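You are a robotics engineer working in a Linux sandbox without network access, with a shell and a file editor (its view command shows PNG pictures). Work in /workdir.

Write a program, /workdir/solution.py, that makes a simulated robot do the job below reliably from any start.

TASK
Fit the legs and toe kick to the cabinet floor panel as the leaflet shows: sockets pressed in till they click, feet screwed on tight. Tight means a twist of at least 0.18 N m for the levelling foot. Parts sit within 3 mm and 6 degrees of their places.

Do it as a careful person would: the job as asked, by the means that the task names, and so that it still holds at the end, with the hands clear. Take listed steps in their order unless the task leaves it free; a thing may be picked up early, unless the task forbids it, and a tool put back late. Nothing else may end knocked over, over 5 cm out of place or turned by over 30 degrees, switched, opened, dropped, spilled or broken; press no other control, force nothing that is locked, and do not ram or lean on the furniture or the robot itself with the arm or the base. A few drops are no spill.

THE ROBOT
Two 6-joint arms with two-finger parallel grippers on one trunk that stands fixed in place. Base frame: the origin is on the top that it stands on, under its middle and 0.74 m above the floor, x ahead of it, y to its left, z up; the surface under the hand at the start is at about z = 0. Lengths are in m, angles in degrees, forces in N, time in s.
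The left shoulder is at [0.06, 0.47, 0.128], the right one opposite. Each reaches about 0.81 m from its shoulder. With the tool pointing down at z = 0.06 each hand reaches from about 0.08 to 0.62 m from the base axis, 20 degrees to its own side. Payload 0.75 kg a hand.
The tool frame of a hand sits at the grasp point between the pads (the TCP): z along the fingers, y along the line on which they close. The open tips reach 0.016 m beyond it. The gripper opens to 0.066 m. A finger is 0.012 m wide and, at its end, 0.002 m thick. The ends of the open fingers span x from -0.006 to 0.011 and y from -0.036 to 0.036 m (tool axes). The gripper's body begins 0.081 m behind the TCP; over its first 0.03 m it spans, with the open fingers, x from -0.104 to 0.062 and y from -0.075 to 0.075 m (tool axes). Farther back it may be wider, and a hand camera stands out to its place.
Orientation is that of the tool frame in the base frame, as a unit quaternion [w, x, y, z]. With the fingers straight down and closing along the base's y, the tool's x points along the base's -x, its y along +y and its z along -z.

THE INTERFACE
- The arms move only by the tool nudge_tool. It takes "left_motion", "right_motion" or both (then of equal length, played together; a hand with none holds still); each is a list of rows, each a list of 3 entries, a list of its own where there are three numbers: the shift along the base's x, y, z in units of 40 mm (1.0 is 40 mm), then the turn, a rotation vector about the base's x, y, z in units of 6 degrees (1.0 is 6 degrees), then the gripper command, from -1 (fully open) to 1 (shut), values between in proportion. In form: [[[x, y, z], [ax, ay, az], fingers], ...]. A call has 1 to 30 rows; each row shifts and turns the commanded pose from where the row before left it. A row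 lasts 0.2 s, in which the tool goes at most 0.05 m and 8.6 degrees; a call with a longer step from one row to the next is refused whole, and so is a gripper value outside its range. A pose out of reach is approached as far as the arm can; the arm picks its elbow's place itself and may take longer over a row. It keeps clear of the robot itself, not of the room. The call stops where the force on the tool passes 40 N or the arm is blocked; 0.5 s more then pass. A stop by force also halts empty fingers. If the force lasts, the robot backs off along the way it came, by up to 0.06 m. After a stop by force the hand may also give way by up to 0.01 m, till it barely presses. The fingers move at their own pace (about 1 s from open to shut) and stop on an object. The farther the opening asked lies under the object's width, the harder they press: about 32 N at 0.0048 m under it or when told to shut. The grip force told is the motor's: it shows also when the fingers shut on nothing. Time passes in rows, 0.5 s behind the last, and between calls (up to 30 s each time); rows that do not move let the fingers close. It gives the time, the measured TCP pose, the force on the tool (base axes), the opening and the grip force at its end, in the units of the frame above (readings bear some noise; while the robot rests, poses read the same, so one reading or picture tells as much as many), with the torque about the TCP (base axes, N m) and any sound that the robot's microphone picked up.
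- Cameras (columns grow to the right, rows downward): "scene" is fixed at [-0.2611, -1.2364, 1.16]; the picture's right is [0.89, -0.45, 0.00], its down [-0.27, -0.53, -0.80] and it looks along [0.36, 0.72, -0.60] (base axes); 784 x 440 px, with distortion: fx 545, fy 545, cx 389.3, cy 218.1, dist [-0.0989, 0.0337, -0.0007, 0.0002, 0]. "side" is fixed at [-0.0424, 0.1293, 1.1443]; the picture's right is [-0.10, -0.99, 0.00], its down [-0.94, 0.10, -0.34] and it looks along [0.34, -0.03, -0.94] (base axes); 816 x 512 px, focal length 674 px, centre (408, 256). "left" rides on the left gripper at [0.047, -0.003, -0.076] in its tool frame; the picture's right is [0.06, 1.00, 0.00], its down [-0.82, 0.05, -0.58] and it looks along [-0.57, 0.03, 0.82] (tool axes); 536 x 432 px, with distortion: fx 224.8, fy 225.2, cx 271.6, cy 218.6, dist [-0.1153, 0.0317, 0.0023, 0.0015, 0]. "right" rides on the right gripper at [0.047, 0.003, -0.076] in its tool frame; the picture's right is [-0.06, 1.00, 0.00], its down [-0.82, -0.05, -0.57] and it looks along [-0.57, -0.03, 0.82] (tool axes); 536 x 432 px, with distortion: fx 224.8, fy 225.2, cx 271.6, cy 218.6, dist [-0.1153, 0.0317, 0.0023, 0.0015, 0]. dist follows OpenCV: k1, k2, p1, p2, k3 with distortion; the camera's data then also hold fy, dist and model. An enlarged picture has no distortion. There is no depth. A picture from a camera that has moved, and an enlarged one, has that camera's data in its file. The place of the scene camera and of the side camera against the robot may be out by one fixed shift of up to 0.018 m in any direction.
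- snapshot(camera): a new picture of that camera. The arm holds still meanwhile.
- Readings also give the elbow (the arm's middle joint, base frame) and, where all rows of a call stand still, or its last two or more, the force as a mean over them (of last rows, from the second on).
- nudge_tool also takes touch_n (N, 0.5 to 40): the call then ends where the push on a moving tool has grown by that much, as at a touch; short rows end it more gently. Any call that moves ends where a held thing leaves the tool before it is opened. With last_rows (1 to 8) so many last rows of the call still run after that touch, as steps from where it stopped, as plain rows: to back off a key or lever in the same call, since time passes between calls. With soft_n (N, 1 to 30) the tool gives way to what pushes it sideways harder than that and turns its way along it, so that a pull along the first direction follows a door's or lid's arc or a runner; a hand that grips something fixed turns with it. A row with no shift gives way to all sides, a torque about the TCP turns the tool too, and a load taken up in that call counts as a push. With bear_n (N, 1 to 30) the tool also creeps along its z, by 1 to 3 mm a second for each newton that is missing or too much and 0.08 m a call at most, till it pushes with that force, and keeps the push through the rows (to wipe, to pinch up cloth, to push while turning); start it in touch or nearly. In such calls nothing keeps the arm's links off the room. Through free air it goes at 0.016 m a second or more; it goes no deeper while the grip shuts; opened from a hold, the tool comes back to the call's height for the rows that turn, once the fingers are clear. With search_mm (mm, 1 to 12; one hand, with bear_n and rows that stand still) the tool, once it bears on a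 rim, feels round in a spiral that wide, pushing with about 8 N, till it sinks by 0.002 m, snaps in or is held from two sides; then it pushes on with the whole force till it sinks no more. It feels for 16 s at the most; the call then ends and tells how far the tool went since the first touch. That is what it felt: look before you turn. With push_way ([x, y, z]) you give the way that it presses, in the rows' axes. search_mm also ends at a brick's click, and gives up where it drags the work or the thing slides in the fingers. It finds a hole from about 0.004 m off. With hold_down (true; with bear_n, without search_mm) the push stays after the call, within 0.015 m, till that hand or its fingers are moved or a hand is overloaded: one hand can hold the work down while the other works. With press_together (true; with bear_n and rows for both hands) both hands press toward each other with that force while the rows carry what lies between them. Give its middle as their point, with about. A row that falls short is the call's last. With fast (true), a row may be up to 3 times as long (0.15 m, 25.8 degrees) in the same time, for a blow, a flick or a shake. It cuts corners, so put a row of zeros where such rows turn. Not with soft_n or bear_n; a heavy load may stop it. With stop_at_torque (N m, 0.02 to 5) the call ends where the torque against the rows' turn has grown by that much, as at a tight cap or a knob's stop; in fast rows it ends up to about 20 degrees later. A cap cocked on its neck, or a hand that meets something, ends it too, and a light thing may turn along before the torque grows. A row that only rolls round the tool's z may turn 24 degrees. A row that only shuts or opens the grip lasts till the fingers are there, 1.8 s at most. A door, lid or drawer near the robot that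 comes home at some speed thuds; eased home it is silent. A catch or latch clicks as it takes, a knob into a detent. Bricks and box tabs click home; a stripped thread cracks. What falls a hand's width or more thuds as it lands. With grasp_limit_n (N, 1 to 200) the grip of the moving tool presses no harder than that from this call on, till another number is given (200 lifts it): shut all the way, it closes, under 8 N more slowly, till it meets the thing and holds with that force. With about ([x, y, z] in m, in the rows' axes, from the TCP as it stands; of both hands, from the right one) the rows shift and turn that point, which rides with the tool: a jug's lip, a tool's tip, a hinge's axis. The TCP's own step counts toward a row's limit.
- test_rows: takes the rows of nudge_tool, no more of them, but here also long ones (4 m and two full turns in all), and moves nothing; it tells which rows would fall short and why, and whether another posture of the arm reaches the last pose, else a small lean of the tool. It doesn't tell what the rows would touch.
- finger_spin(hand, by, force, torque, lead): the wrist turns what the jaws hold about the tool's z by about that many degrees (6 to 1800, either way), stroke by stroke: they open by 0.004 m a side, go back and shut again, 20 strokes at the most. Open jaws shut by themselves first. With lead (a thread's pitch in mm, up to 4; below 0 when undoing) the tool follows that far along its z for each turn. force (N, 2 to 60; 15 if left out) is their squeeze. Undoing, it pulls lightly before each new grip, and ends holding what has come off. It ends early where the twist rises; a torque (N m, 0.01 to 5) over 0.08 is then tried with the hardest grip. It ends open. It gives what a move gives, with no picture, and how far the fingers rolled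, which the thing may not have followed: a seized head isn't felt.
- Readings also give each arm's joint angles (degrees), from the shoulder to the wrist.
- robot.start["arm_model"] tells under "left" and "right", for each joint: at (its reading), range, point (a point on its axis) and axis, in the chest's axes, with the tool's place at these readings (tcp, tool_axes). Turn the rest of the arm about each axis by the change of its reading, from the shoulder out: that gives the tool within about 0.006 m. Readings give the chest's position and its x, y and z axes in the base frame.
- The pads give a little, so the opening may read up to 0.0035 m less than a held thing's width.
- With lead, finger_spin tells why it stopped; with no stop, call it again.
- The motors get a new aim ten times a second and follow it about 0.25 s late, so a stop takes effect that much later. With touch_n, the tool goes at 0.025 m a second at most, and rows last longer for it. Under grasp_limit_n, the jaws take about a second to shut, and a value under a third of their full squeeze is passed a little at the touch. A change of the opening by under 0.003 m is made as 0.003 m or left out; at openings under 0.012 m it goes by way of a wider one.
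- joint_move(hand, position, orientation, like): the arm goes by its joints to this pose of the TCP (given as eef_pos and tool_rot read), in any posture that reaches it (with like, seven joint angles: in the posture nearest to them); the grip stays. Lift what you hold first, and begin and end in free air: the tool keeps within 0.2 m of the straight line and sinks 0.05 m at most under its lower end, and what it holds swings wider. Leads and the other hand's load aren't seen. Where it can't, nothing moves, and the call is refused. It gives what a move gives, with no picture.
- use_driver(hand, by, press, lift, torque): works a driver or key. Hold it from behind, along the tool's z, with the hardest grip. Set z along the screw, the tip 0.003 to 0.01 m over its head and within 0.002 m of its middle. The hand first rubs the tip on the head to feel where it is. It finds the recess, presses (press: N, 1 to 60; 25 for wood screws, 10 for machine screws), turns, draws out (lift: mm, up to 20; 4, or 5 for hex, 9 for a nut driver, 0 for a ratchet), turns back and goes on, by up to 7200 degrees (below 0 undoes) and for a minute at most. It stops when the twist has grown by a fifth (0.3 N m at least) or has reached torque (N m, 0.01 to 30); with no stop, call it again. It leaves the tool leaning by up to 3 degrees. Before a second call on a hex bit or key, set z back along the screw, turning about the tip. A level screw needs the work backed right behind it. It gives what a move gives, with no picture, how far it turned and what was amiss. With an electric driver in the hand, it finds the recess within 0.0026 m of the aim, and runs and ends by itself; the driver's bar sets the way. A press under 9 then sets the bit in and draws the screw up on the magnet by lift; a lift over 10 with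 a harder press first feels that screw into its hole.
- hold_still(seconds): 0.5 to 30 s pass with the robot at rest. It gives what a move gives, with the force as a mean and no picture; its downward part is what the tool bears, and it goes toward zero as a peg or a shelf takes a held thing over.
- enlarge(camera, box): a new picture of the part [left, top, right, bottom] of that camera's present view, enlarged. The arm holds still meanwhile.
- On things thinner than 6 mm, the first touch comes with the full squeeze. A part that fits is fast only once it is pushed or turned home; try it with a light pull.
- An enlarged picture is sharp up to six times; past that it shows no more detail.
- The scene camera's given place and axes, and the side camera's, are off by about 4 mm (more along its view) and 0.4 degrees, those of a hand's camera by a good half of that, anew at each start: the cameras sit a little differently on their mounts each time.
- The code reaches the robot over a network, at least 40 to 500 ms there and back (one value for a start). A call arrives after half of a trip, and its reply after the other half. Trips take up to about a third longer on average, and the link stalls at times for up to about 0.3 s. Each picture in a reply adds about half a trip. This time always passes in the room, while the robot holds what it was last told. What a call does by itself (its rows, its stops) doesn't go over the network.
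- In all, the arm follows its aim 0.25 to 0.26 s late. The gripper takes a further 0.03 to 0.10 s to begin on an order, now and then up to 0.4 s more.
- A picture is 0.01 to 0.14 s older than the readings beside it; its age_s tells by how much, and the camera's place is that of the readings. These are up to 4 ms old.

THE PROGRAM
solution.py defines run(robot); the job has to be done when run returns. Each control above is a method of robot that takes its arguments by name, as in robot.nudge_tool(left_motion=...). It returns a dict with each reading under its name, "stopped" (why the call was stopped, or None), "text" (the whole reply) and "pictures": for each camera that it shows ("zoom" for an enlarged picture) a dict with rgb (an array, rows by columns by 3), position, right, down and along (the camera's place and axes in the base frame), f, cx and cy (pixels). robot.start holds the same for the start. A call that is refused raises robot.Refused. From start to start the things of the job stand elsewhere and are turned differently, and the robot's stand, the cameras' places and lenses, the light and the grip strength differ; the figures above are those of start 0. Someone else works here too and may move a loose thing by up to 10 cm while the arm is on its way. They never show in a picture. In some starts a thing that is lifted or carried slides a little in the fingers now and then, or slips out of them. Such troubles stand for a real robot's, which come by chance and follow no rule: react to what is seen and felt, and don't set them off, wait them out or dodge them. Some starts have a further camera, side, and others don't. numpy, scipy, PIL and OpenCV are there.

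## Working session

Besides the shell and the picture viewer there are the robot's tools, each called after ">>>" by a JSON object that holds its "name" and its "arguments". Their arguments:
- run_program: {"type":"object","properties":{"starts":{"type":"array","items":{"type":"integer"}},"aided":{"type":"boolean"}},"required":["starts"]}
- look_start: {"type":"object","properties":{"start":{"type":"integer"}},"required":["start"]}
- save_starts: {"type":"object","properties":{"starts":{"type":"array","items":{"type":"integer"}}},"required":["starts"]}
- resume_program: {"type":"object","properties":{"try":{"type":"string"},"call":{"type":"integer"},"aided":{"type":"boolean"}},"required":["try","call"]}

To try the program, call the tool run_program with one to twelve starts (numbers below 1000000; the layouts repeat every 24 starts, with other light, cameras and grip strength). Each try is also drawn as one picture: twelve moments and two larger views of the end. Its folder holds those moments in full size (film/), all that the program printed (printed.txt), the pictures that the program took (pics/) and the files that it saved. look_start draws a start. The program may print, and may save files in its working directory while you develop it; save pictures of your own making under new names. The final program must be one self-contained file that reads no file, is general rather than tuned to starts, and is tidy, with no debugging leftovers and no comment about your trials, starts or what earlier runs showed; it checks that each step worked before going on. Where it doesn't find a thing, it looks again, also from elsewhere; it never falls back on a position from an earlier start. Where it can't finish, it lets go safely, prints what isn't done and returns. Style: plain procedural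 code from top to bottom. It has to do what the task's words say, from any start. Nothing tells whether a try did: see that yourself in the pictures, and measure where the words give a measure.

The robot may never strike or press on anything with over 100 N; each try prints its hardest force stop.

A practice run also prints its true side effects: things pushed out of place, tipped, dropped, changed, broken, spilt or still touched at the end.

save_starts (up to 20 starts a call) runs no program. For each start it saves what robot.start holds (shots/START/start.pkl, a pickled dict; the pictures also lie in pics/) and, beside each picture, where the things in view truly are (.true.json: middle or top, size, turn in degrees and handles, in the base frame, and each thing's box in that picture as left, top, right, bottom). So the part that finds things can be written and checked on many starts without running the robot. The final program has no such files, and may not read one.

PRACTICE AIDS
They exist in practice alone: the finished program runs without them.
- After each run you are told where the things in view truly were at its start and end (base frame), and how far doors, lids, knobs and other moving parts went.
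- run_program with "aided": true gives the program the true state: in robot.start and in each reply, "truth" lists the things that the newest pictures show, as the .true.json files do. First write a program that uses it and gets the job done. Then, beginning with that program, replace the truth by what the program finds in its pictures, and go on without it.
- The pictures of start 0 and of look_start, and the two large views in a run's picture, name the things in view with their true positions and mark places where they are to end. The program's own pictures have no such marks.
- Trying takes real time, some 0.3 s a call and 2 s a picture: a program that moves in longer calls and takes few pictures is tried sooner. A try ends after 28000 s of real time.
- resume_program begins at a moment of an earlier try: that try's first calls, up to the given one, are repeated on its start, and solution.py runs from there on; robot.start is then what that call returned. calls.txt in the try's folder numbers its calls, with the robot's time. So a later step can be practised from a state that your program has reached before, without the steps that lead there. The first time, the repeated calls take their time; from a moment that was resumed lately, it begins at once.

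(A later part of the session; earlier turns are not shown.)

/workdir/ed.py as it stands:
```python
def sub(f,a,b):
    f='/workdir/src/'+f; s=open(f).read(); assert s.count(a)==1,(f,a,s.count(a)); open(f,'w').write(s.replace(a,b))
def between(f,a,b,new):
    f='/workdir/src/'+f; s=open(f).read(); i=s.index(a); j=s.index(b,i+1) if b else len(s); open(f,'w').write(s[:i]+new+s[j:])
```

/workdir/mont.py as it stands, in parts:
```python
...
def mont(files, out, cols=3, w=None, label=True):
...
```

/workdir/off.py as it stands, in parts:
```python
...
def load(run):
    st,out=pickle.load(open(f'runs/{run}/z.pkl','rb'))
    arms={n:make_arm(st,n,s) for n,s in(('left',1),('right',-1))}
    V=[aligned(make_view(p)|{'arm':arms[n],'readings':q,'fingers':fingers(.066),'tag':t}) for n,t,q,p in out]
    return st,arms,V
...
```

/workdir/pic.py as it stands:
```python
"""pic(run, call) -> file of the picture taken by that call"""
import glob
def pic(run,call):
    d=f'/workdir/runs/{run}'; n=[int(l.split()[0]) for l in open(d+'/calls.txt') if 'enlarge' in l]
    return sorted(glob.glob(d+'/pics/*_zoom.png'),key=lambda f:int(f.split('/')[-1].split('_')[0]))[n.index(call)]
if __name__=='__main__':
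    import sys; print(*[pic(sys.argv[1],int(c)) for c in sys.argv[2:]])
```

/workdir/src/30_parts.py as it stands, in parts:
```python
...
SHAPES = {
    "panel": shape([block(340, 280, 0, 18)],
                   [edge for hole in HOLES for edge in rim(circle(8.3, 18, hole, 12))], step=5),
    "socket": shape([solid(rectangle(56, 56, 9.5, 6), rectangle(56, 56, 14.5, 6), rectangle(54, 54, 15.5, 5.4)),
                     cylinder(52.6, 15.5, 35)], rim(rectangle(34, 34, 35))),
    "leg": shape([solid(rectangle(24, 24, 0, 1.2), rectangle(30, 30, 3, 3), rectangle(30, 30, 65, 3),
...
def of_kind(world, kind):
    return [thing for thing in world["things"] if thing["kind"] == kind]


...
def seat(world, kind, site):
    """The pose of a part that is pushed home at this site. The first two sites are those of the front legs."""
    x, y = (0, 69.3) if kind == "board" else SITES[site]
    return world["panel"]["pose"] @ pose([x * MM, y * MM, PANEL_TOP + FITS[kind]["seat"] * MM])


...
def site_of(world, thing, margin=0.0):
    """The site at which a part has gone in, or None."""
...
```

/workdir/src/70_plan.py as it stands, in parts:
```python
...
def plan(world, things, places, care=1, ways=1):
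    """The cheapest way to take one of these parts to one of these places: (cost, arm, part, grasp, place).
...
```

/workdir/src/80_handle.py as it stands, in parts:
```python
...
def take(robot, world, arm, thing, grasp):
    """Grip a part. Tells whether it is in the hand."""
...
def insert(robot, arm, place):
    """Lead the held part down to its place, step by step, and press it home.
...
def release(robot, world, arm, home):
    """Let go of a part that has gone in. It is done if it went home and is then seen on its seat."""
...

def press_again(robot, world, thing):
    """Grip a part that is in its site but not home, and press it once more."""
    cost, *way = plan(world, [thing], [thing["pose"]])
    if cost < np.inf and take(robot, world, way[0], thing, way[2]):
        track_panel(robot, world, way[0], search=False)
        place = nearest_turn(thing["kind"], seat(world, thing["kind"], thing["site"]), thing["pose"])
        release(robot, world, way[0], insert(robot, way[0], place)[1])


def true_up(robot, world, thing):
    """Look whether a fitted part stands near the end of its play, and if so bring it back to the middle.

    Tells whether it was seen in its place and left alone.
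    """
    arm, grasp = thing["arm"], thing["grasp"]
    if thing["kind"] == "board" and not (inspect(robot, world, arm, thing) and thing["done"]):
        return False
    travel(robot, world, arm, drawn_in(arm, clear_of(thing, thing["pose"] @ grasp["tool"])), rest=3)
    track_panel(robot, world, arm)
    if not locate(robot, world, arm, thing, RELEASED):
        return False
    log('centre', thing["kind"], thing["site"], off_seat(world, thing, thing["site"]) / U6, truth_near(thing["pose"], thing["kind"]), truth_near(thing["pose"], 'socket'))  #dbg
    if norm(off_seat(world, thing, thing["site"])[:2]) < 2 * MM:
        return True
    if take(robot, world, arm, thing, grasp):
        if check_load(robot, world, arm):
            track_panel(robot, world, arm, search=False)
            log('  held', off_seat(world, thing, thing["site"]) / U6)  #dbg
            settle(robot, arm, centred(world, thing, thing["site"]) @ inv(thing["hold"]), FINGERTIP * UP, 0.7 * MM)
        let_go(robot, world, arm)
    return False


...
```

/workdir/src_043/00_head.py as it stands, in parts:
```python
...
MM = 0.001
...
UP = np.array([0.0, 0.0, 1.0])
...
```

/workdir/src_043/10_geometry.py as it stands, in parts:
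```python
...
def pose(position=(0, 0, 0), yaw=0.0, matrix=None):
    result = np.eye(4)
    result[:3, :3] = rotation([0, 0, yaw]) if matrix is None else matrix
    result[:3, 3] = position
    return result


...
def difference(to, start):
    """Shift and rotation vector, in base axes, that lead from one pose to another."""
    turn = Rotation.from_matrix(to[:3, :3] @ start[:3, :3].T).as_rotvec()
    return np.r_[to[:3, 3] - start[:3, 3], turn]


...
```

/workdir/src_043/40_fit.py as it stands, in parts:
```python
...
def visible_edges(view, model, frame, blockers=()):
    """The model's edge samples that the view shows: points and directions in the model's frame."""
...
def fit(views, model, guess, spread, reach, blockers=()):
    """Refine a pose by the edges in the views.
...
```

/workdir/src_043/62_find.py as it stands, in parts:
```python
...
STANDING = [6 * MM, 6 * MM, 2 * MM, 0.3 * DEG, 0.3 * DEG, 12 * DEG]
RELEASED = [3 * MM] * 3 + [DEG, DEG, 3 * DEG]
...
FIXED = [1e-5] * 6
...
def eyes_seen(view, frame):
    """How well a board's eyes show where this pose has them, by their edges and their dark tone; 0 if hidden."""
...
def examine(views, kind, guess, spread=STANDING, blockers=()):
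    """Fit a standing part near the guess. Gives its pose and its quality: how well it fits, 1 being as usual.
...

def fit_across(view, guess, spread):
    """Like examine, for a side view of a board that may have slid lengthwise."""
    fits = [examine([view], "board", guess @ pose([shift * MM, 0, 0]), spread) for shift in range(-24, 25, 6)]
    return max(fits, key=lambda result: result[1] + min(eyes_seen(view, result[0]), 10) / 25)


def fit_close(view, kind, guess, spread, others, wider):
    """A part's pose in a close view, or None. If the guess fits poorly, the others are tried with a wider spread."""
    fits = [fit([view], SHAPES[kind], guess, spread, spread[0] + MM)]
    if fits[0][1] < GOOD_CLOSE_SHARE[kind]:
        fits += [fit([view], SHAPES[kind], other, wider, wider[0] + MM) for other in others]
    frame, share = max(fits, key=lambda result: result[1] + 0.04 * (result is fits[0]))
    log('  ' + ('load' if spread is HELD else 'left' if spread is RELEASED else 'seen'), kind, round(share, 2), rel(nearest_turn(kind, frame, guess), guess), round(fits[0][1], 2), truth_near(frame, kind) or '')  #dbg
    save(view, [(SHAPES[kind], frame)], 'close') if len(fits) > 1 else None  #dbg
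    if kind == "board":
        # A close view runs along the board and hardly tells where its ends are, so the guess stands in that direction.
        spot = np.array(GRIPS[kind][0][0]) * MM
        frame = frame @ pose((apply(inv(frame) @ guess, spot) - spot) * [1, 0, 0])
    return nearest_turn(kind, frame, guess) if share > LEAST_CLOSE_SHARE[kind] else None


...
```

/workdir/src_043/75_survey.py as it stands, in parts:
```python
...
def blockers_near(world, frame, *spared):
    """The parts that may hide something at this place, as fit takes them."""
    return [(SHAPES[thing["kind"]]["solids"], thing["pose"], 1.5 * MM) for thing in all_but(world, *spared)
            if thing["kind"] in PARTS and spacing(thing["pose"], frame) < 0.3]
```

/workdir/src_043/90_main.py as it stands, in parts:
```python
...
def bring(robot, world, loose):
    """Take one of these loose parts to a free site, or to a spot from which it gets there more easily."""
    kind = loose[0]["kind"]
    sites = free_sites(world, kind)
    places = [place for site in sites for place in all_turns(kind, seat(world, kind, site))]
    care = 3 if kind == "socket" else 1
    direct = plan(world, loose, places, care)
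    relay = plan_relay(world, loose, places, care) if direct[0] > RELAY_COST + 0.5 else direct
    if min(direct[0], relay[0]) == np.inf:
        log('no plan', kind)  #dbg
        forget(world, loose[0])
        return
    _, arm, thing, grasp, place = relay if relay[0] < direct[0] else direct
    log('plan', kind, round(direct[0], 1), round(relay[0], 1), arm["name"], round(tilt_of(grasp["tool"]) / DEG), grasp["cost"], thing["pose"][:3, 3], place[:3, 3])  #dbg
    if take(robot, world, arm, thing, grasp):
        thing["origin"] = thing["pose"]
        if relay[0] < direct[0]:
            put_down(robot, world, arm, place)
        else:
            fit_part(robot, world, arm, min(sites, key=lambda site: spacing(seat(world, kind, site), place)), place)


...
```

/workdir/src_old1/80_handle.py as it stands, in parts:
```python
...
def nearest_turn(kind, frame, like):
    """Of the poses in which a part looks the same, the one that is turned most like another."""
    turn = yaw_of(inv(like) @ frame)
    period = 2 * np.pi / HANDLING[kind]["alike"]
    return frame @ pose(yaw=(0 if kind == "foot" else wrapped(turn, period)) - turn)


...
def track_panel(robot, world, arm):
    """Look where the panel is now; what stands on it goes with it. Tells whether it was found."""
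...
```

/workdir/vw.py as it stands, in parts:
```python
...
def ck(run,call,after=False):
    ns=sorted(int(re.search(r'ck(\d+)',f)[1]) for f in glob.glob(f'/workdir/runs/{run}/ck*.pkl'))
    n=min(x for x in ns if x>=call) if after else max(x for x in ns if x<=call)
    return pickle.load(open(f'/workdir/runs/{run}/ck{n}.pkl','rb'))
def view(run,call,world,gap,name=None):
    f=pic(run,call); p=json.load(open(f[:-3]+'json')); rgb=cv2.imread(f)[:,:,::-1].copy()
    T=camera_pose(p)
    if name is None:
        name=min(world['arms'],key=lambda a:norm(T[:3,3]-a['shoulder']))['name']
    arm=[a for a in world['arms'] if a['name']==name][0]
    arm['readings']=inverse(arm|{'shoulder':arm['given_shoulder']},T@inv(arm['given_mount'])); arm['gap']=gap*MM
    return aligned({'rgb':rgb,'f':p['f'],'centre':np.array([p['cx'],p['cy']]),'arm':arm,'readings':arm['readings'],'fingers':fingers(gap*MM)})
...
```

```bash
cd /workdir && cat mont.py | head -20; python - <<'EOF'
import cv2
from mont import mont
ims=[cv2.imread(f'runs/045_start150/o{n}_across.png') for n in (737,740,771,788)]
print([i.shape for i in ims])
mont(ims,'v/a.png',2,800)
EOF
```

```text
import sys, cv2, numpy as np
def mont(files, out, cols=3, w=None, label=True):
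    ims=[cv2.imread(f) if isinstance(f,str) else f for f in files]
    W=w or max(i.shape[1] for i in ims)
    ims2=[]
    for f,i in zip(files,ims):
        if w or i.shape[1]!=W: i=cv2.resize(i,(W,int(i.shape[0]*W/i.shape[1])),interpolation=cv2.INTER_AREA)
        i=i.copy()
        if label and isinstance(f,str): cv2.putText(i,f.split('/')[-1][:-4],(4,14),0,0.5,(0,255,255),1)
        ims2.append(i)
    H=max(i.shape[0] for i in ims2)
    rows=(len(ims2)+cols-1)//cols
    o=np.zeros((rows*H,cols*W,3),np.uint8)
    for k,i in enumerate(ims2):
        o[k//cols*H:k//cols*H+i.shape[0],k%cols*W:k%cols*W+W]=i
    cv2.imwrite(out,o)
if __name__=='__main__':
    a=sys.argv[1:]
    mont(a[2:], 'v/a.png', int(a[0]), int(a[1]) or None)
[(434, 536, 3), (434, 536, 3), (434, 536, 3), (434, 536, 3)]
```

View /workdir/v/a.png

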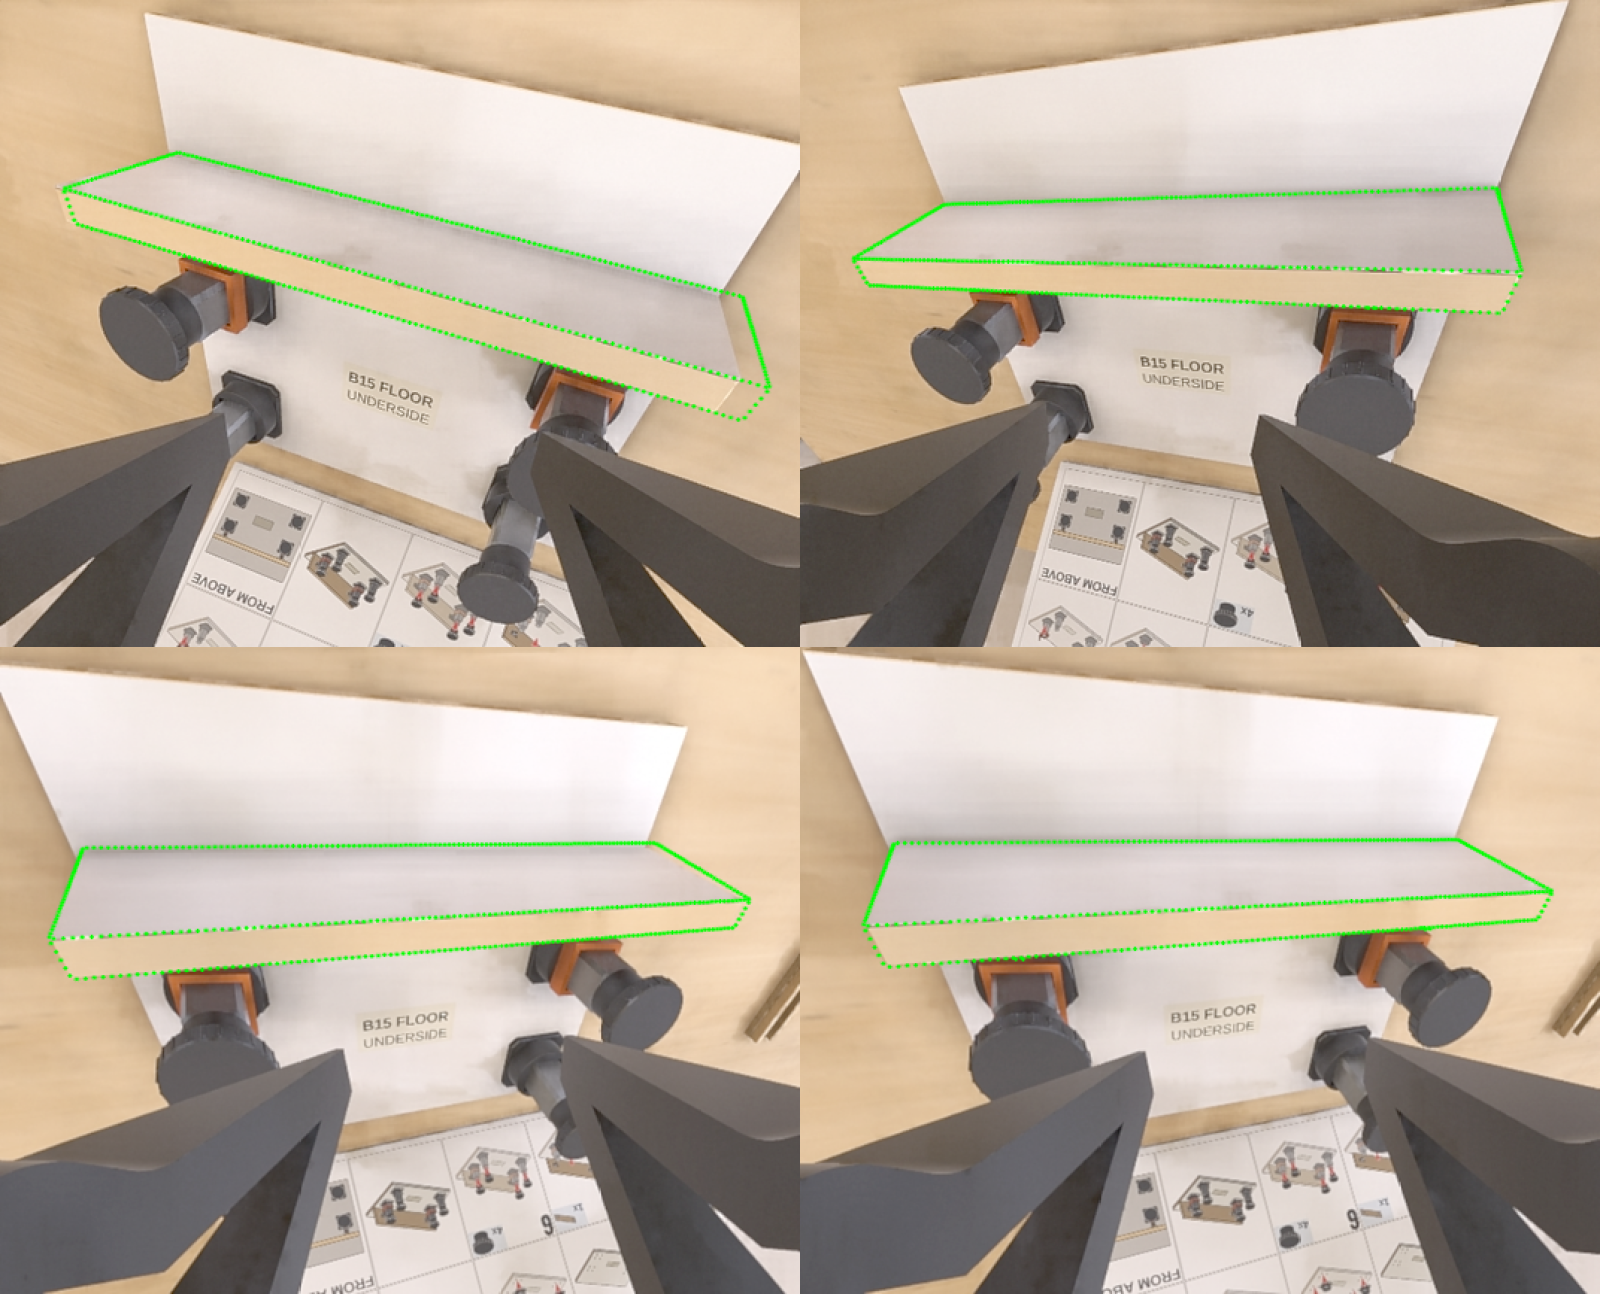

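```bash
cd /workdir && cat d8.py; echo -----; cat d9.py; echo -----; cat vw.py; ls -la across.pkl acrossfits.pkl; nproc
```

```text
from vw import *
from multiprocessing import Pool
np.set_printoptions(suppress=True,linewidth=250,precision=1)
import importlib.util,types
src=''.join(open(f).read() for f in sorted(glob.glob('src_041/*.py')))
O=types.ModuleType('O'); exec(src,O.__dict__)
def one(e):
    run,c,ins,g,v=e
    out=[]; sp=RELEASED if ins else STANDING
    fits = [O.examine([v], "board", g @ pose([shift * MM, 0, 0]), sp) for shift in range(-24, 25, 6)]
    f0,q0=max(fits,key=lambda r:r[1]+.4*(O.eyes_seen(v,r[0])>2))
    bad=False
    for t in (0,np.pi):
        f,q=fit_across(v,g@pose(yaw=t),sp)
        d=difference(inv(f0)@f@pose(46*MM*UP),pose(46*MM*UP)); bad|=norm(d[:2])>1*MM or abs(d[5])>1
        out.append(f'q{q:.2f} e{eyes_seen(v,f):4.0f} x{d[0]/MM:5.1f} y{d[1]/MM:4.1f} t{d[5]/DEG:4.0f}')
    return f'{"DIFF" if bad else "ok"} {run[:3]}/{run[9:]} {c} {int(ins)} q{q0:.2f} '+' | '.join(out)
if __name__=='__main__':
    r=pickle.load(open('across.pkl','rb'))
    with Pool(2) as p: print('\n'.join(p.map(one,r)))
-----
from vw import *
from multiprocessing import Pool
np.set_printoptions(suppress=True,linewidth=250,precision=1)
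def one(d):
    run=d[5:]
    c=events(run,'sightings')[0][0]; w=ck(run,c,True)
    calls=[int(l.split()[0]) for l in open(d+'/calls.txt') if 'enlarge' in l]
    vs=[view(run,k,w,66) for k in calls if k<=c]
    b=of_kind(w,'board')[0]; out=[]
    for t in (0,np.pi):
        for s in (0,5):
            f,q=examine(vs,'board',b['pose']@pose([s*MM,s/3*MM,0],t))
            bv=best_views(vs,'board',f); d=difference(inv(b['pose'])@f,pose())
            out.append(f'q{q:.2f} e{sum(eyes_seen(x,f) for x in bv):4.0f}/{sum(eyes_seen(x,f@pose(yaw=np.pi)) for x in bv):4.0f} x{d[0]/MM:4.1f} t{d[5]/DEG:4.0f}')
    return run[:3]+'/'+run[9:]+' '+' | '.join(out)
if __name__=='__main__':
    ds=[d for p in ('038','041') for d in sorted(glob.glob(f'runs/{p}_*'))]
    with Pool(2) as p: print('\n'.join(p.map(one,ds)))
-----
import json,glob,re,pickle,cv2,numpy as np
import solution as S
from solution import *
from pic import pic
S.log=lambda *a: None
S.save=lambda *a: None
def ck(run,call,after=False):
    ns=sorted(int(re.search(r'ck(\d+)',f)[1]) for f in glob.glob(f'/workdir/runs/{run}/ck*.pkl'))
    n=min(x for x in ns if x>=call) if after else max(x for x in ns if x<=call)
    return pickle.load(open(f'/workdir/runs/{run}/ck{n}.pkl','rb'))
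def view(run,call,world,gap,name=None):
    f=pic(run,call); p=json.load(open(f[:-3]+'json')); rgb=cv2.imread(f)[:,:,::-1].copy()
    T=camera_pose(p)
    if name is None:
        name=min(world['arms'],key=lambda a:norm(T[:3,3]-a['shoulder']))['name']
    arm=[a for a in world['arms'] if a['name']==name][0]
    arm['readings']=inverse(arm|{'shoulder':arm['given_shoulder']},T@inv(arm['given_mount'])); arm['gap']=gap*MM
    return aligned({'rgb':rgb,'f':p['f'],'centre':np.array([p['cx'],p['cy']]),'arm':arm,'readings':arm['readings'],'fingers':fingers(gap*MM)})
def events(run,pat):
    out=[];arm=None
    for l in open(f'/workdir/runs/{run}/log.txt'):
        m=re.search(r'\] (plan \w+ \S+ \S+|strokes) (left|right)',l)
        if m: arm=m[2]
        if re.search(pat,l): out.append((int(l[1:].split()[0]),arm,l))
    return out
-rw-r--r-- 1 agent agent 72587609 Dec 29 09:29 across.pkl
-rw-r--r-- 1 agent agent  1008294 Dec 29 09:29 acrossfits.pkl
2
```

```bash
cd /workdir && cat > d14.py <<'EOF'
from vw import *
from multiprocessing import Pool
B=SHAPES['board']; s=B['samples']
ENDS=B|{'samples':s[(np.abs(s[:,0])>169*MM)&(np.abs(s[:,3])<0.5)]}
def one(e):
    run,c,ins,g,v=e
    sp=RELEASED if ins else STANDING; out=[]
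    for k,d in enumerate(([0,0,0],[2,1,1.5],[-3,-1.5,-1.5],[1,-1.5,2])):
        gg=g@pose(np.array(d)*MM)
        fits=[examine([v],'board',gg@pose([sh*MM,0,0]),sp) for sh in range(-24,25,6)]
        out.append([(f,q,eyes_seen(v,f),fit([v],ENDS,f,FIXED,1.0*MM)[1],len(visible_edges(v,ENDS,f))) for f,q in fits])
    return run,c,ins,g,out
if __name__=='__main__':
    r=pickle.load(open('across.pkl','rb'))
    for c in (737,740,757,771,788,794,807,824):
        w=ck('045_start150',c); b=of_kind(w,'board')
        w0=ck('045_start150',830); g=seat(w0,'board',0)
        v=view('045_start150',c-25,w0,46); v['blockers']+=blockers_near(w0,g,of_kind(w0,'board')[0])
        r.append(('045_start150',c,True,g,v))
    pickle.dump(r,open('across2.pkl','wb'))
    print(len(r))
    with Pool(2) as p: pickle.dump(p.map(one,r),open('acrossfits2.pkl','wb'))
EOF
cat pic.py; grep -n enlarge runs/045_start150/calls.txt | tail -42 | head -12; ls runs/045_start150/pics | tail -42 | head -8
```

```text
"""pic(run, call) -> file of the picture taken by that call"""
import glob
def pic(run,call):
    d=f'/workdir/runs/{run}'; n=[int(l.split()[0]) for l in open(d+'/calls.txt') if 'enlarge' in l]
    return sorted(glob.glob(d+'/pics/*_zoom.png'),key=lambda f:int(f.split('/')[-1].split('_')[0]))[n.index(call)]
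if __name__=='__main__':
    import sys; print(*[pic(sys.argv[1],int(c)) for c in sys.argv[2:]])
712:712 1265.4 s enlarge
713:713 1266.4 s enlarge
715:715 1271.1 s enlarge
717:717 1276.2 s enlarge
724:724 1287.1 s enlarge
726:726 1292.4 s enlarge
729:729 1299.9 s enlarge
732:732 1314.4 s enlarge
734:734 1319.6 s enlarge
739:739 1324.6 s enlarge
746:746 1336.4 s enlarge
747:747 1337.4 s enlarge
824_zoom.json
824_zoom.png
827_zoom.json
827_zoom.png
828_zoom.json
828_zoom.png
830_zoom.json
830_zoom.png
```

```bash
cd /workdir && ls runs/045_start150/pics | head -4; ls runs/045_start150/pics | grep -c zoom.png; grep -c enlarge runs/045_start150/calls.txt; awk '$1>508' runs/045_start150/calls.txt | grep -c enlarge; ls runs/045_start150/pics | grep zoom.png | tail -32 | tr '\n' ' '
```

```text
561_zoom.json
561_zoom.png
562_zoom.json
562_zoom.png
79
207
79
806_zoom.png 807_zoom.png 809_zoom.png 810_zoom.png 813_zoom.png 814_zoom.png 816_zoom.png 817_zoom.png 820_zoom.png 821_zoom.png 823_zoom.png 824_zoom.png 827_zoom.png 828_zoom.png 830_zoom.png 832_zoom.png 835_zoom.png 836_zoom.png 843_zoom.png 844_zoom.png 846_zoom.png 847_zoom.png 850_zoom.png 851_zoom.png 853_zoom.png 854_zoom.png 857_zoom.png 858_zoom.png 860_zoom.png 861_zoom.png 863_zoom.png 864_zoom.png 
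```

```bash
cd /workdir && cat > pic.py <<'EOF'
"""pic(run, call) -> file of the picture taken by that call"""
import glob
def pic(run,call):
    d=f'/workdir/runs/{run}'; n=[int(l.split()[0]) for l in open(d+'/calls.txt') if 'enlarge' in l]
    fs=sorted(glob.glob(d+'/pics/*_zoom.png'),key=lambda f:int(f.split('/')[-1].split('_')[0]))
    return fs[n.index(call)-len(n)]
if __name__=='__main__':
    import sys; print(*[pic(sys.argv[1],int(c)) for c in sys.argv[2:]])
EOF
time timeout 570 python d14.py
```

```text
108
real	2m57.667s
user	5m48.314s
sys	0m0.449s
```

```bash
cd /workdir && cat > d15.py <<'EOF'
from vw import *
np.set_printoptions(suppress=True,linewidth=250,precision=1)
R=pickle.load(open('acrossfits2.pkl','rb'))
def pick(fits,w): return max(fits,key=lambda r:r[1]+min(r[2],10)/25+w*r[3])
def off(f,f0): return difference(inv(f0)@f@pose(46*MM*UP),pose(46*MM*UP))
for w in (0,.25,.5,1,2):
    dev=[]
    for run,c,ins,g,out in R:
        ref=pick(sum(out,[]),.7)[0]
        dev.append([abs(off(pick(o,w)[0],ref)[0])/MM for o in out])
    dev=np.array(dev); print(w,[(dev>t).sum() for t in (1,2,4,8)],dev.size)
for run,c,ins,g,out in R:
    ref=pick(sum(out,[]),.7)
    a=[off(pick(o,0)[0],ref[0])[0]/MM for o in out]; b=[off(pick(o,.7)[0],ref[0])[0]/MM for o in out]
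    if max(np.abs(a+b))>1.5: print(run,c,int(ins),'ref q%.2f e%.0f ends%.2f n%d'%ref[1:],'guess %.1f'%(off(g,ref[0])[0]/MM),np.array(a),np.array(b),np.array([pick(o,0)[3]*100 for o in out]))
print(np.sort([pick(sum(o[4],[]),.7)[3] for o in R])*100)
EOF
python d15.py
```

```text
0 [np.int64(45), np.int64(30), np.int64(20), np.int64(10)] 432
0.25 [np.int64(41), np.int64(25), np.int64(14), np.int64(6)] 432
0.5 [np.int64(35), np.int64(20), np.int64(8), np.int64(1)] 432
1 [np.int64(36), np.int64(20), np.int64(8), np.int64(1)] 432
2 [np.int64(37), np.int64(19), np.int64(8), np.int64(1)] 432
038_start106 789 1 ref q1.31 e46 ends0.75 n31 guess -3.5 [-0.   0.   0.1  2.4] [-0.   0.   0.1 -2.1] [75.2 75.3 75.3 33.6]
038_start106 792 1 ref q1.31 e40 ends0.73 n32 guess -3.9 [-0.  -0.2 -0.1  2.1] [-0.  -0.2 -0.1  2.1] [73.5 70.6 70.6 35.4]
038_start106 865 1 ref q1.33 e41 ends0.74 n31 guess -3.8 [-0.   0.   0.1  2.3] [ 0.2  0.   0.1 -2.2] [71.1 74.  73.9 35.8]
038_start106 868 1 ref q1.32 e39 ends0.82 n31 guess -4.2 [-0.  -0.2 -0.1  2.1] [-0.  -0.2 -0.1  2.1] [81.7 81.6 78.6 38.8]
038_start106 886 1 ref q1.22 e37 ends0.68 n29 guess -3.7 [ 1.2 -0.  -0.5  2.1] [ 1.2 -0.  -0.5  2.1] [26.5 67.9 61.3 29.9]
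038_start108 449 1 ref q1.26 e72 ends0.81 n72 guess 2.9 [-0.  -0.3  0.1 -5.4] [-0.  -0.3  0.1 -5.4] [81.4 69.3 82.7 49.4]
038_start115 332 0 ref q0.96 e19 ends0.33 n69 guess -7.1 [-10.1  -9.9 -10.4  -9.8] [ 0.5 -5.  -0.  -3.9] [18.5 19.  18.6 18.6]
038_start117 466 1 ref q1.01 e0 ends0.80 n72 guess 0.1 [ 3.7 -0.   3.4  4.3] [ 0.7 -0.   3.4  0.7] [65.1 80.1 61.9 61.3]
041_start120 420 1 ref q1.32 e60 ends0.88 n72 guess -2.4 [ 0.  -1.6 -0.6  0.3] [ 0.  -1.6 -0.6  0.3] [87.5 75.1 87.2 86.8]
041_start122 415 0 ref q1.43 e0 ends0.85 n72 guess 1.4 [-0.1 -0.   4.2 -0. ] [-0.1 -0.   4.2 -0. ] [84.9 85.1 46.1 85.2]
041_start123 466 1 ref q1.24 e45 ends0.89 n69 guess 4.2 [-0.4 -0.4  0.   5.5] [-0.4 -0.4  0.   5.5] [87.6 88.  88.5 45.9]
041_start123 759 1 ref q1.27 e15 ends0.69 n56 guess 0.7 [0.  4.5 1.5 6.8] [ 0.   4.5 -0.2  6.8] [68.8 39.9 38.9 38.8]
041_start129 458 1 ref q1.17 e70 ends0.87 n72 guess 0.1 [-0.3  4.6  0.  -0.4] [-0.3 -0.6  0.  -0.4] [87.3 45.7 86.9 87.4]
041_start135 698 1 ref q1.34 e48 ends0.80 n59 guess 0.2 [ 0.1  1.5 -0.   1.6] [ 0.1  1.5 -0.   1.6] [80.5 80.2 80.3 78.5]
041_start136 398 1 ref q1.18 e64 ends0.78 n72 guess 3.0 [-0.3  0.  -0.1 -3.2] [-0.3  0.  -0.1 -3.2] [70.2 78.3 78.5 42.5]
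041_start136 679 1 ref q1.15 e35 ends0.75 n42 guess 1.4 [-0.   0.4 -0.4 -3. ] [-0.   0.4 -0.4 -3. ] [74.9 74.7 69.4 39.1]
041_start142 499 0 ref q0.97 e64 ends0.44 n68 guess -23.7 [ 0.3 -7.6  0.  -9.9] [ 0.3 -7.6  0.  -9.9] [33.8 30.5 43.8 36.3]
041_start142 501 0 ref q0.99 e69 ends0.46 n67 guess -0.7 [ 0.1  0.2 -0.   0.2] [ 0.1 -1.1 -0.  -4.8] [33.4  3.7 46.3  4.3]
041_start142 503 0 ref q1.01 e14 ends0.33 n68 guess -16.5 [ 0.  -1.9 -0.  -1.9] [ 0.  -1.9 -0.  -1.9] [31.8 25.9 31.9 29.2]
041_start142 505 0 ref q0.99 e11 ends0.25 n67 guess -13.7 [ 0.   3.4 11.4 11.4] [ 0.  -1.9  2.  -2. ] [25.4 21.   0.1  0.5]
045_start150 737 1 ref q1.04 e-1 ends0.92 n72 guess -1.7 [  0.   -1.   -4.2 -11.7] [ 0.  -1.  -0.  -0.5] [91.6 85.3 36.9 19.9]
045_start150 757 1 ref q1.01 e-1 ends0.73 n72 guess -1.0 [10.4 -0.  -1.2  5.7] [-0.5 -0.  -1.2 -0.4] [25.4 73.1 44.2 22.2]
045_start150 788 1 ref q1.00 e2 ends0.76 n72 guess -3.1 [ -0.5   0.  -29.5  -0. ] [-0.5  0.  -0.7 -0. ] [78.5 75.4  3.9 75.5]
[25.4 32.6 33.3 35.9 43.8 43.9 44.5 46.3 47.  52.6 54.  55.3 58.2 59.5 60.  60.  61.  62.8 65.6 66.4 66.9 67.3 67.8 67.9 68.4 68.7 68.8 69.6 69.8 69.8 70.3 70.4 71.2 72.1 72.6 72.7 73.1 73.5 73.5 74.  74.6 74.7 74.8 74.9 75.1 75.2 75.4 75.5 75.7
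 75.8 75.8 76.1 76.8 77.3 77.5 78.  78.2 78.3 79.6 80.1 80.1 80.3 80.6 81.2 81.4 81.4 81.7 82.  82.6 82.8 83.2 83.2 83.7 84.1 84.7 84.7 85.  85.  85.1 85.4 85.6 86.  86.3 86.8 86.9 87.4 87.4 87.5 87.7 87.7 87.9 88.1 88.5 88.6 88.9 89.4 90.9 91.2
 91.4 91.6 91.6 91.9 92.2 92.2 92.4 92.6 95.9 96.3]
```

```bash
cd /workdir && cat > d16.py <<'EOF'
from vw import *
from multiprocessing import Pool
np.set_printoptions(suppress=True,linewidth=250,precision=1)
B=SHAPES['board']; s=B['samples']
ENDS=B|{'samples':s[(np.abs(s[:,0])>169*MM)&(np.abs(s[:,3])<0.5)]}
R=pickle.load(open('acrossfits2.pkl','rb')); V=pickle.load(open('across2.pkl','rb'))
def pick(fits,w=.7): return max(fits,key=lambda r:r[1]+min(r[2],10)/25+w*r[3])
def off(f,f0): return difference(inv(f0)@f@pose(46*MM*UP),pose(46*MM*UP))
def one(i):
    run,c,ins,g,out=R[i]; v=V[i][4]; sp=RELEASED if ins else STANDING; res=[]
    for o in out:
        b=pick(o)[0]
        fits=[examine([v],'board',b@pose([sh*MM,0,dz*MM]),sp) for sh in (-3,3) for dz in (-2,2)]
        res.append(o+[(f,q,eyes_seen(v,f),fit([v],ENDS,f,FIXED,1.0*MM)[1],0) for f,q in fits])
    return res
if __name__=='__main__':
    with Pool(2) as p: N=p.map(one,range(len(R)))
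    d0=[];d1=[]
    for (run,c,ins,g,out),res in zip(R,N):
        ref=pick(sum(res,[]))
        a=[off(pick(o)[0],ref[0])[0]/MM for o in out]; b=[off(pick(o)[0],ref[0])[0]/MM for o in res]; d0+=a; d1+=b
        if max(np.abs(a+b))>1.5: print(run,c,int(ins),'ref q%.2f e%.0f ends%.2f'%ref[1:4],np.array(a),np.array(b))
    for d in (d0,d1): print([int((np.abs(d)>t).sum()) for t in (1,2,4,8)])
EOF
time timeout 570 python d16.py
```

```text
038_start106 789 1 ref q1.31 e44 ends0.78 [-0.2 -0.2 -0.1 -2.3] [-0.2 -0.2 -0.1  0. ]
038_start106 792 1 ref q1.31 e40 ends0.73 [-0.  -0.2 -0.1  2.1] [-0.   0.1  0.1  0.1]
038_start106 865 1 ref q1.33 e39 ends0.77 [ 0.  -0.2 -0.1 -2.4] [ 0.  -0.2 -0.1  0. ]
038_start106 868 1 ref q1.31 e41 ends0.85 [ 0.  -0.2 -0.   2.2] [ 0.  -0.2  0.4 -0. ]
038_start108 449 1 ref q1.27 e74 ends0.83 [-0.1 -0.3  0.  -5.5] [-0.  -0.3  0.  -2.8]
038_start115 332 0 ref q1.10 e71 ends0.40 [10.   4.5  9.4  5.6] [8.8 0.  8.8 8.5]
038_start117 466 1 ref q1.00 e0 ends0.84 [ 0.3 -0.5  2.9  0.3] [-0.   0.6  2.9 -0. ]
041_start122 415 0 ref q1.43 e0 ends0.86 [-0.1 -0.1  4.1 -0.1] [-0.  -0.  -0.1 -0. ]
041_start123 466 1 ref q1.31 e56 ends0.87 [-0.8 -0.8 -0.4  5.1] [-0.1 -0.1  0.  -0.1]
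041_start123 759 1 ref q1.32 e27 ends0.70 [-0.5  3.9 -0.7  6.3] [ 0.8 -0.   0.7  4.2]
041_start135 698 1 ref q1.34 e48 ends0.81 [0.1 1.5 0.  1.6] [ 0.   0.1 -0.   0.2]
041_start136 398 1 ref q1.18 e64 ends0.78 [-0.3  0.  -0.1 -3.2] [-0.3  0.  -0.1 -0.5]
041_start136 679 1 ref q1.15 e35 ends0.75 [-0.   0.4 -0.4 -3. ] [-0.  -0.5 -0.2 -0.4]
041_start142 499 0 ref q0.98 e65 ends0.46 [ 0.3 -7.6 -0.  -9.9] [-0.  -9.7 -0.2 -9.9]
041_start142 501 0 ref q1.07 e79 ends0.42 [ 0.2 -1.   0.1 -4.7] [ 0.2 -0.1 -0.  -1. ]
041_start142 503 0 ref q1.01 e14 ends0.33 [ 0.  -1.9 -0.  -1.9] [ 0.   0.1 -0.   0. ]
041_start142 505 0 ref q0.99 e11 ends0.25 [ 0.  -1.9  2.  -2. ] [ 0.  -0.1  2.  -0.2]
045_start150 757 1 ref q1.17 e1 ends0.47 [1.  1.5 0.4 1.2] [ 0.6  0.8 -0.   0.7]
[42, 21, 11, 3]
[18, 9, 6, 5]
real	1m31.128s
user	2m46.042s
sys	0m9.348s
```

```bash
cd /workdir && sed -i 's#def pick(fits,w=.7): return max(fits,key=lambda r:r\[1\]+min(r\[2\],10)/25+w\*r\[3\])#def pick(fits,w=.6): return max(fits,key=lambda r:r[1]+min(r[2],10)/30+r[2]/100+w*r[3])#' d16.py && grep -n "def pick" d16.py && time timeout 570 python d16.py
```

```text
7:def pick(fits,w=.6): return max(fits,key=lambda r:r[1]+min(r[2],10)/30+r[2]/100+w*r[3])
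038_start106 789 1 ref q1.30 e46 ends0.78 [-0.2 -0.2 -0.1  2.2] [-0.2 -0.2 -0.1  0. ]
038_start106 792 1 ref q1.31 e41 ends0.71 [-0.1 -0.3 -0.2  2. ] [-0.  -0.3 -0.  -0. ]
038_start106 865 1 ref q1.31 e45 ends0.74 [-0.1 -0.   0.1  2.2] [-0.1 -0.   0.1  0. ]
038_start106 868 1 ref q1.31 e41 ends0.85 [ 0.  -0.2 -0.   2.2] [ 0.  -0.2 -0.  -0. ]
038_start116 772 1 ref q1.36 e41 ends0.88 [ 0.1  1.1  0.1 -4.8] [ 0.   0.1 -0.  -0. ]
038_start117 466 1 ref q1.00 e0 ends0.84 [ 0.3 -0.5  2.9  0.3] [-0.   0.6  2.9 -0. ]
041_start122 415 0 ref q1.43 e0 ends0.86 [-0.1 -0.1  4.1 -0.1] [-0.  -0.  -0.1 -0. ]
041_start123 466 1 ref q1.30 e59 ends0.85 [-1.1 -1.1 -0.6  4.9] [-0.3 -0.1 -0.  -0.4]
041_start123 759 1 ref q1.36 e48 ends0.63 [-1.3  3.1  0.2  5.4] [ 0.  -0.8  0.1  3.4]
041_start135 698 1 ref q1.34 e48 ends0.81 [ 0.1  1.5  0.  -3.6] [ 0.   0.1 -0.   0.1]
041_start136 398 1 ref q1.18 e64 ends0.78 [-0.3  0.  -0.1 -3.2] [-0.3  0.  -0.1 -0.5]
041_start136 679 1 ref q1.15 e35 ends0.75 [-0.   0.4 -0.4 -3. ] [-0.  -0.5 -0.2 -0.4]
041_start142 499 0 ref q1.04 e76 ends0.35 [ 0.5 -7.4  0.2 -9.7] [ 0.2 -9.5 -0.  -9.7]
041_start142 503 0 ref q1.01 e14 ends0.33 [ 0.  -1.9 -0.  -1.9] [ 0.   0.1 -0.   0. ]
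041_start142 505 0 ref q0.99 e11 ends0.25 [ 0.  -1.9  2.  11.4] [ 0.  -0.1  2.  11.3]
045_start150 757 1 ref q1.17 e1 ends0.47 [1.  1.5 0.4 1.2] [ 0.6  0.8 -0.   0.7]
[40, 16, 7, 2]
[7, 6, 3, 3]
real	1m29.434s
user	2m37.717s
sys	0m15.878s
```

```bash
cd /workdir && cat > e.py <<'EOF'
from ed import *
between('62_find.py','def fit_across(','def fit_close(','''def fit_across(view, guess, spread):
    """Like examine, for a side view of a board that may have slid lengthwise: its ends and its eyes tell how far."""
    def merit(result):
        eyes = eyes_seen(view, result[0])
        return result[1] + min(eyes, 10) / 30 + eyes / 100 + 0.6 * fit([view], ends, result[0], FIXED, MM)[1]

    def fits_round(frame, shifts):
        return [examine([view], "board", frame @ pose([x * MM, 0, z * MM]), spread) for x, z in shifts]

    samples = SHAPES["board"]["samples"]
    ends = SHAPES["board"] | {"samples": samples[(np.abs(samples[:, 0]) > 169 * MM) & (np.abs(samples[:, 3]) < 0.5)]}
    rough = max(fits_round(guess, [(x, 0) for x in range(-24, 25, 6)]), key=merit)
    return max([rough, *fits_round(rough[0], [(-3, -2), (-3, 2), (3, -2), (3, 2)])], key=merit)


''')
between('80_handle.py','def press_again(','def true_up(','''def press_home(robot, world, arm, site):
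    """Press the held part, which is in this site already, home and let go of it."""
    thing = arm["load"]
    track_panel(robot, world, arm, search=False)
    place = nearest_turn(thing["kind"], seat(world, thing["kind"], site), thing["pose"])
    release(robot, world, arm, insert(robot, arm, place)[1])


def press_again(robot, world, thing):
    """Grip a part that is in its site but not home, and press it once more."""
    cost, *way = plan(world, [thing], [thing["pose"]])
    if cost < np.inf and take(robot, world, way[0], thing, way[2]):
        press_home(robot, world, way[0], thing["site"])


''')
sub('90_main.py','''        if relay[0] < direct[0]:
            put_down''','''        if site_of(world, thing) in sites:
            press_home(robot, world, arm, site_of(world, thing))
        elif relay[0] < direct[0]:
            put_down''')
EOF
python e.py && python build.py final && python lint.py; python build.py dev/h.py dev/m.py && cat > d17.py <<'EOF'
from vw import *
import time
V=pickle.load(open('across2.pkl','rb'))
for run,c,ins,g,v in V[-8:]:
    t=time.time(); f,q=fit_across(v,g@pose([.001,-.0015,.002]),RELEASED); print(c,round(q,2),(difference(inv(g)@f,pose())[:3]/MM).round(1),round(time.time()-t,1))
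EOF
python d17.py
```

```text
unused top ['run']
['log(']
737 1.0 [1.1 2.4 1.2] 1.7
740 1.22 [ 1.   2.7 -0.4] 1.6
757 1.13 [-0.9 -1.  -3.6] 1.7
771 1.09 [2.7 0.9 0.1] 1.5
788 1.0 [3.  1.3 0.5] 1.7
794 1.11 [ 2.3  1.1 -0.1] 1.6
807 1.1 [-1.   0.2 -1.1] 1.5
824 1.21 [-0.8  0.3 -1.2] 1.5
```

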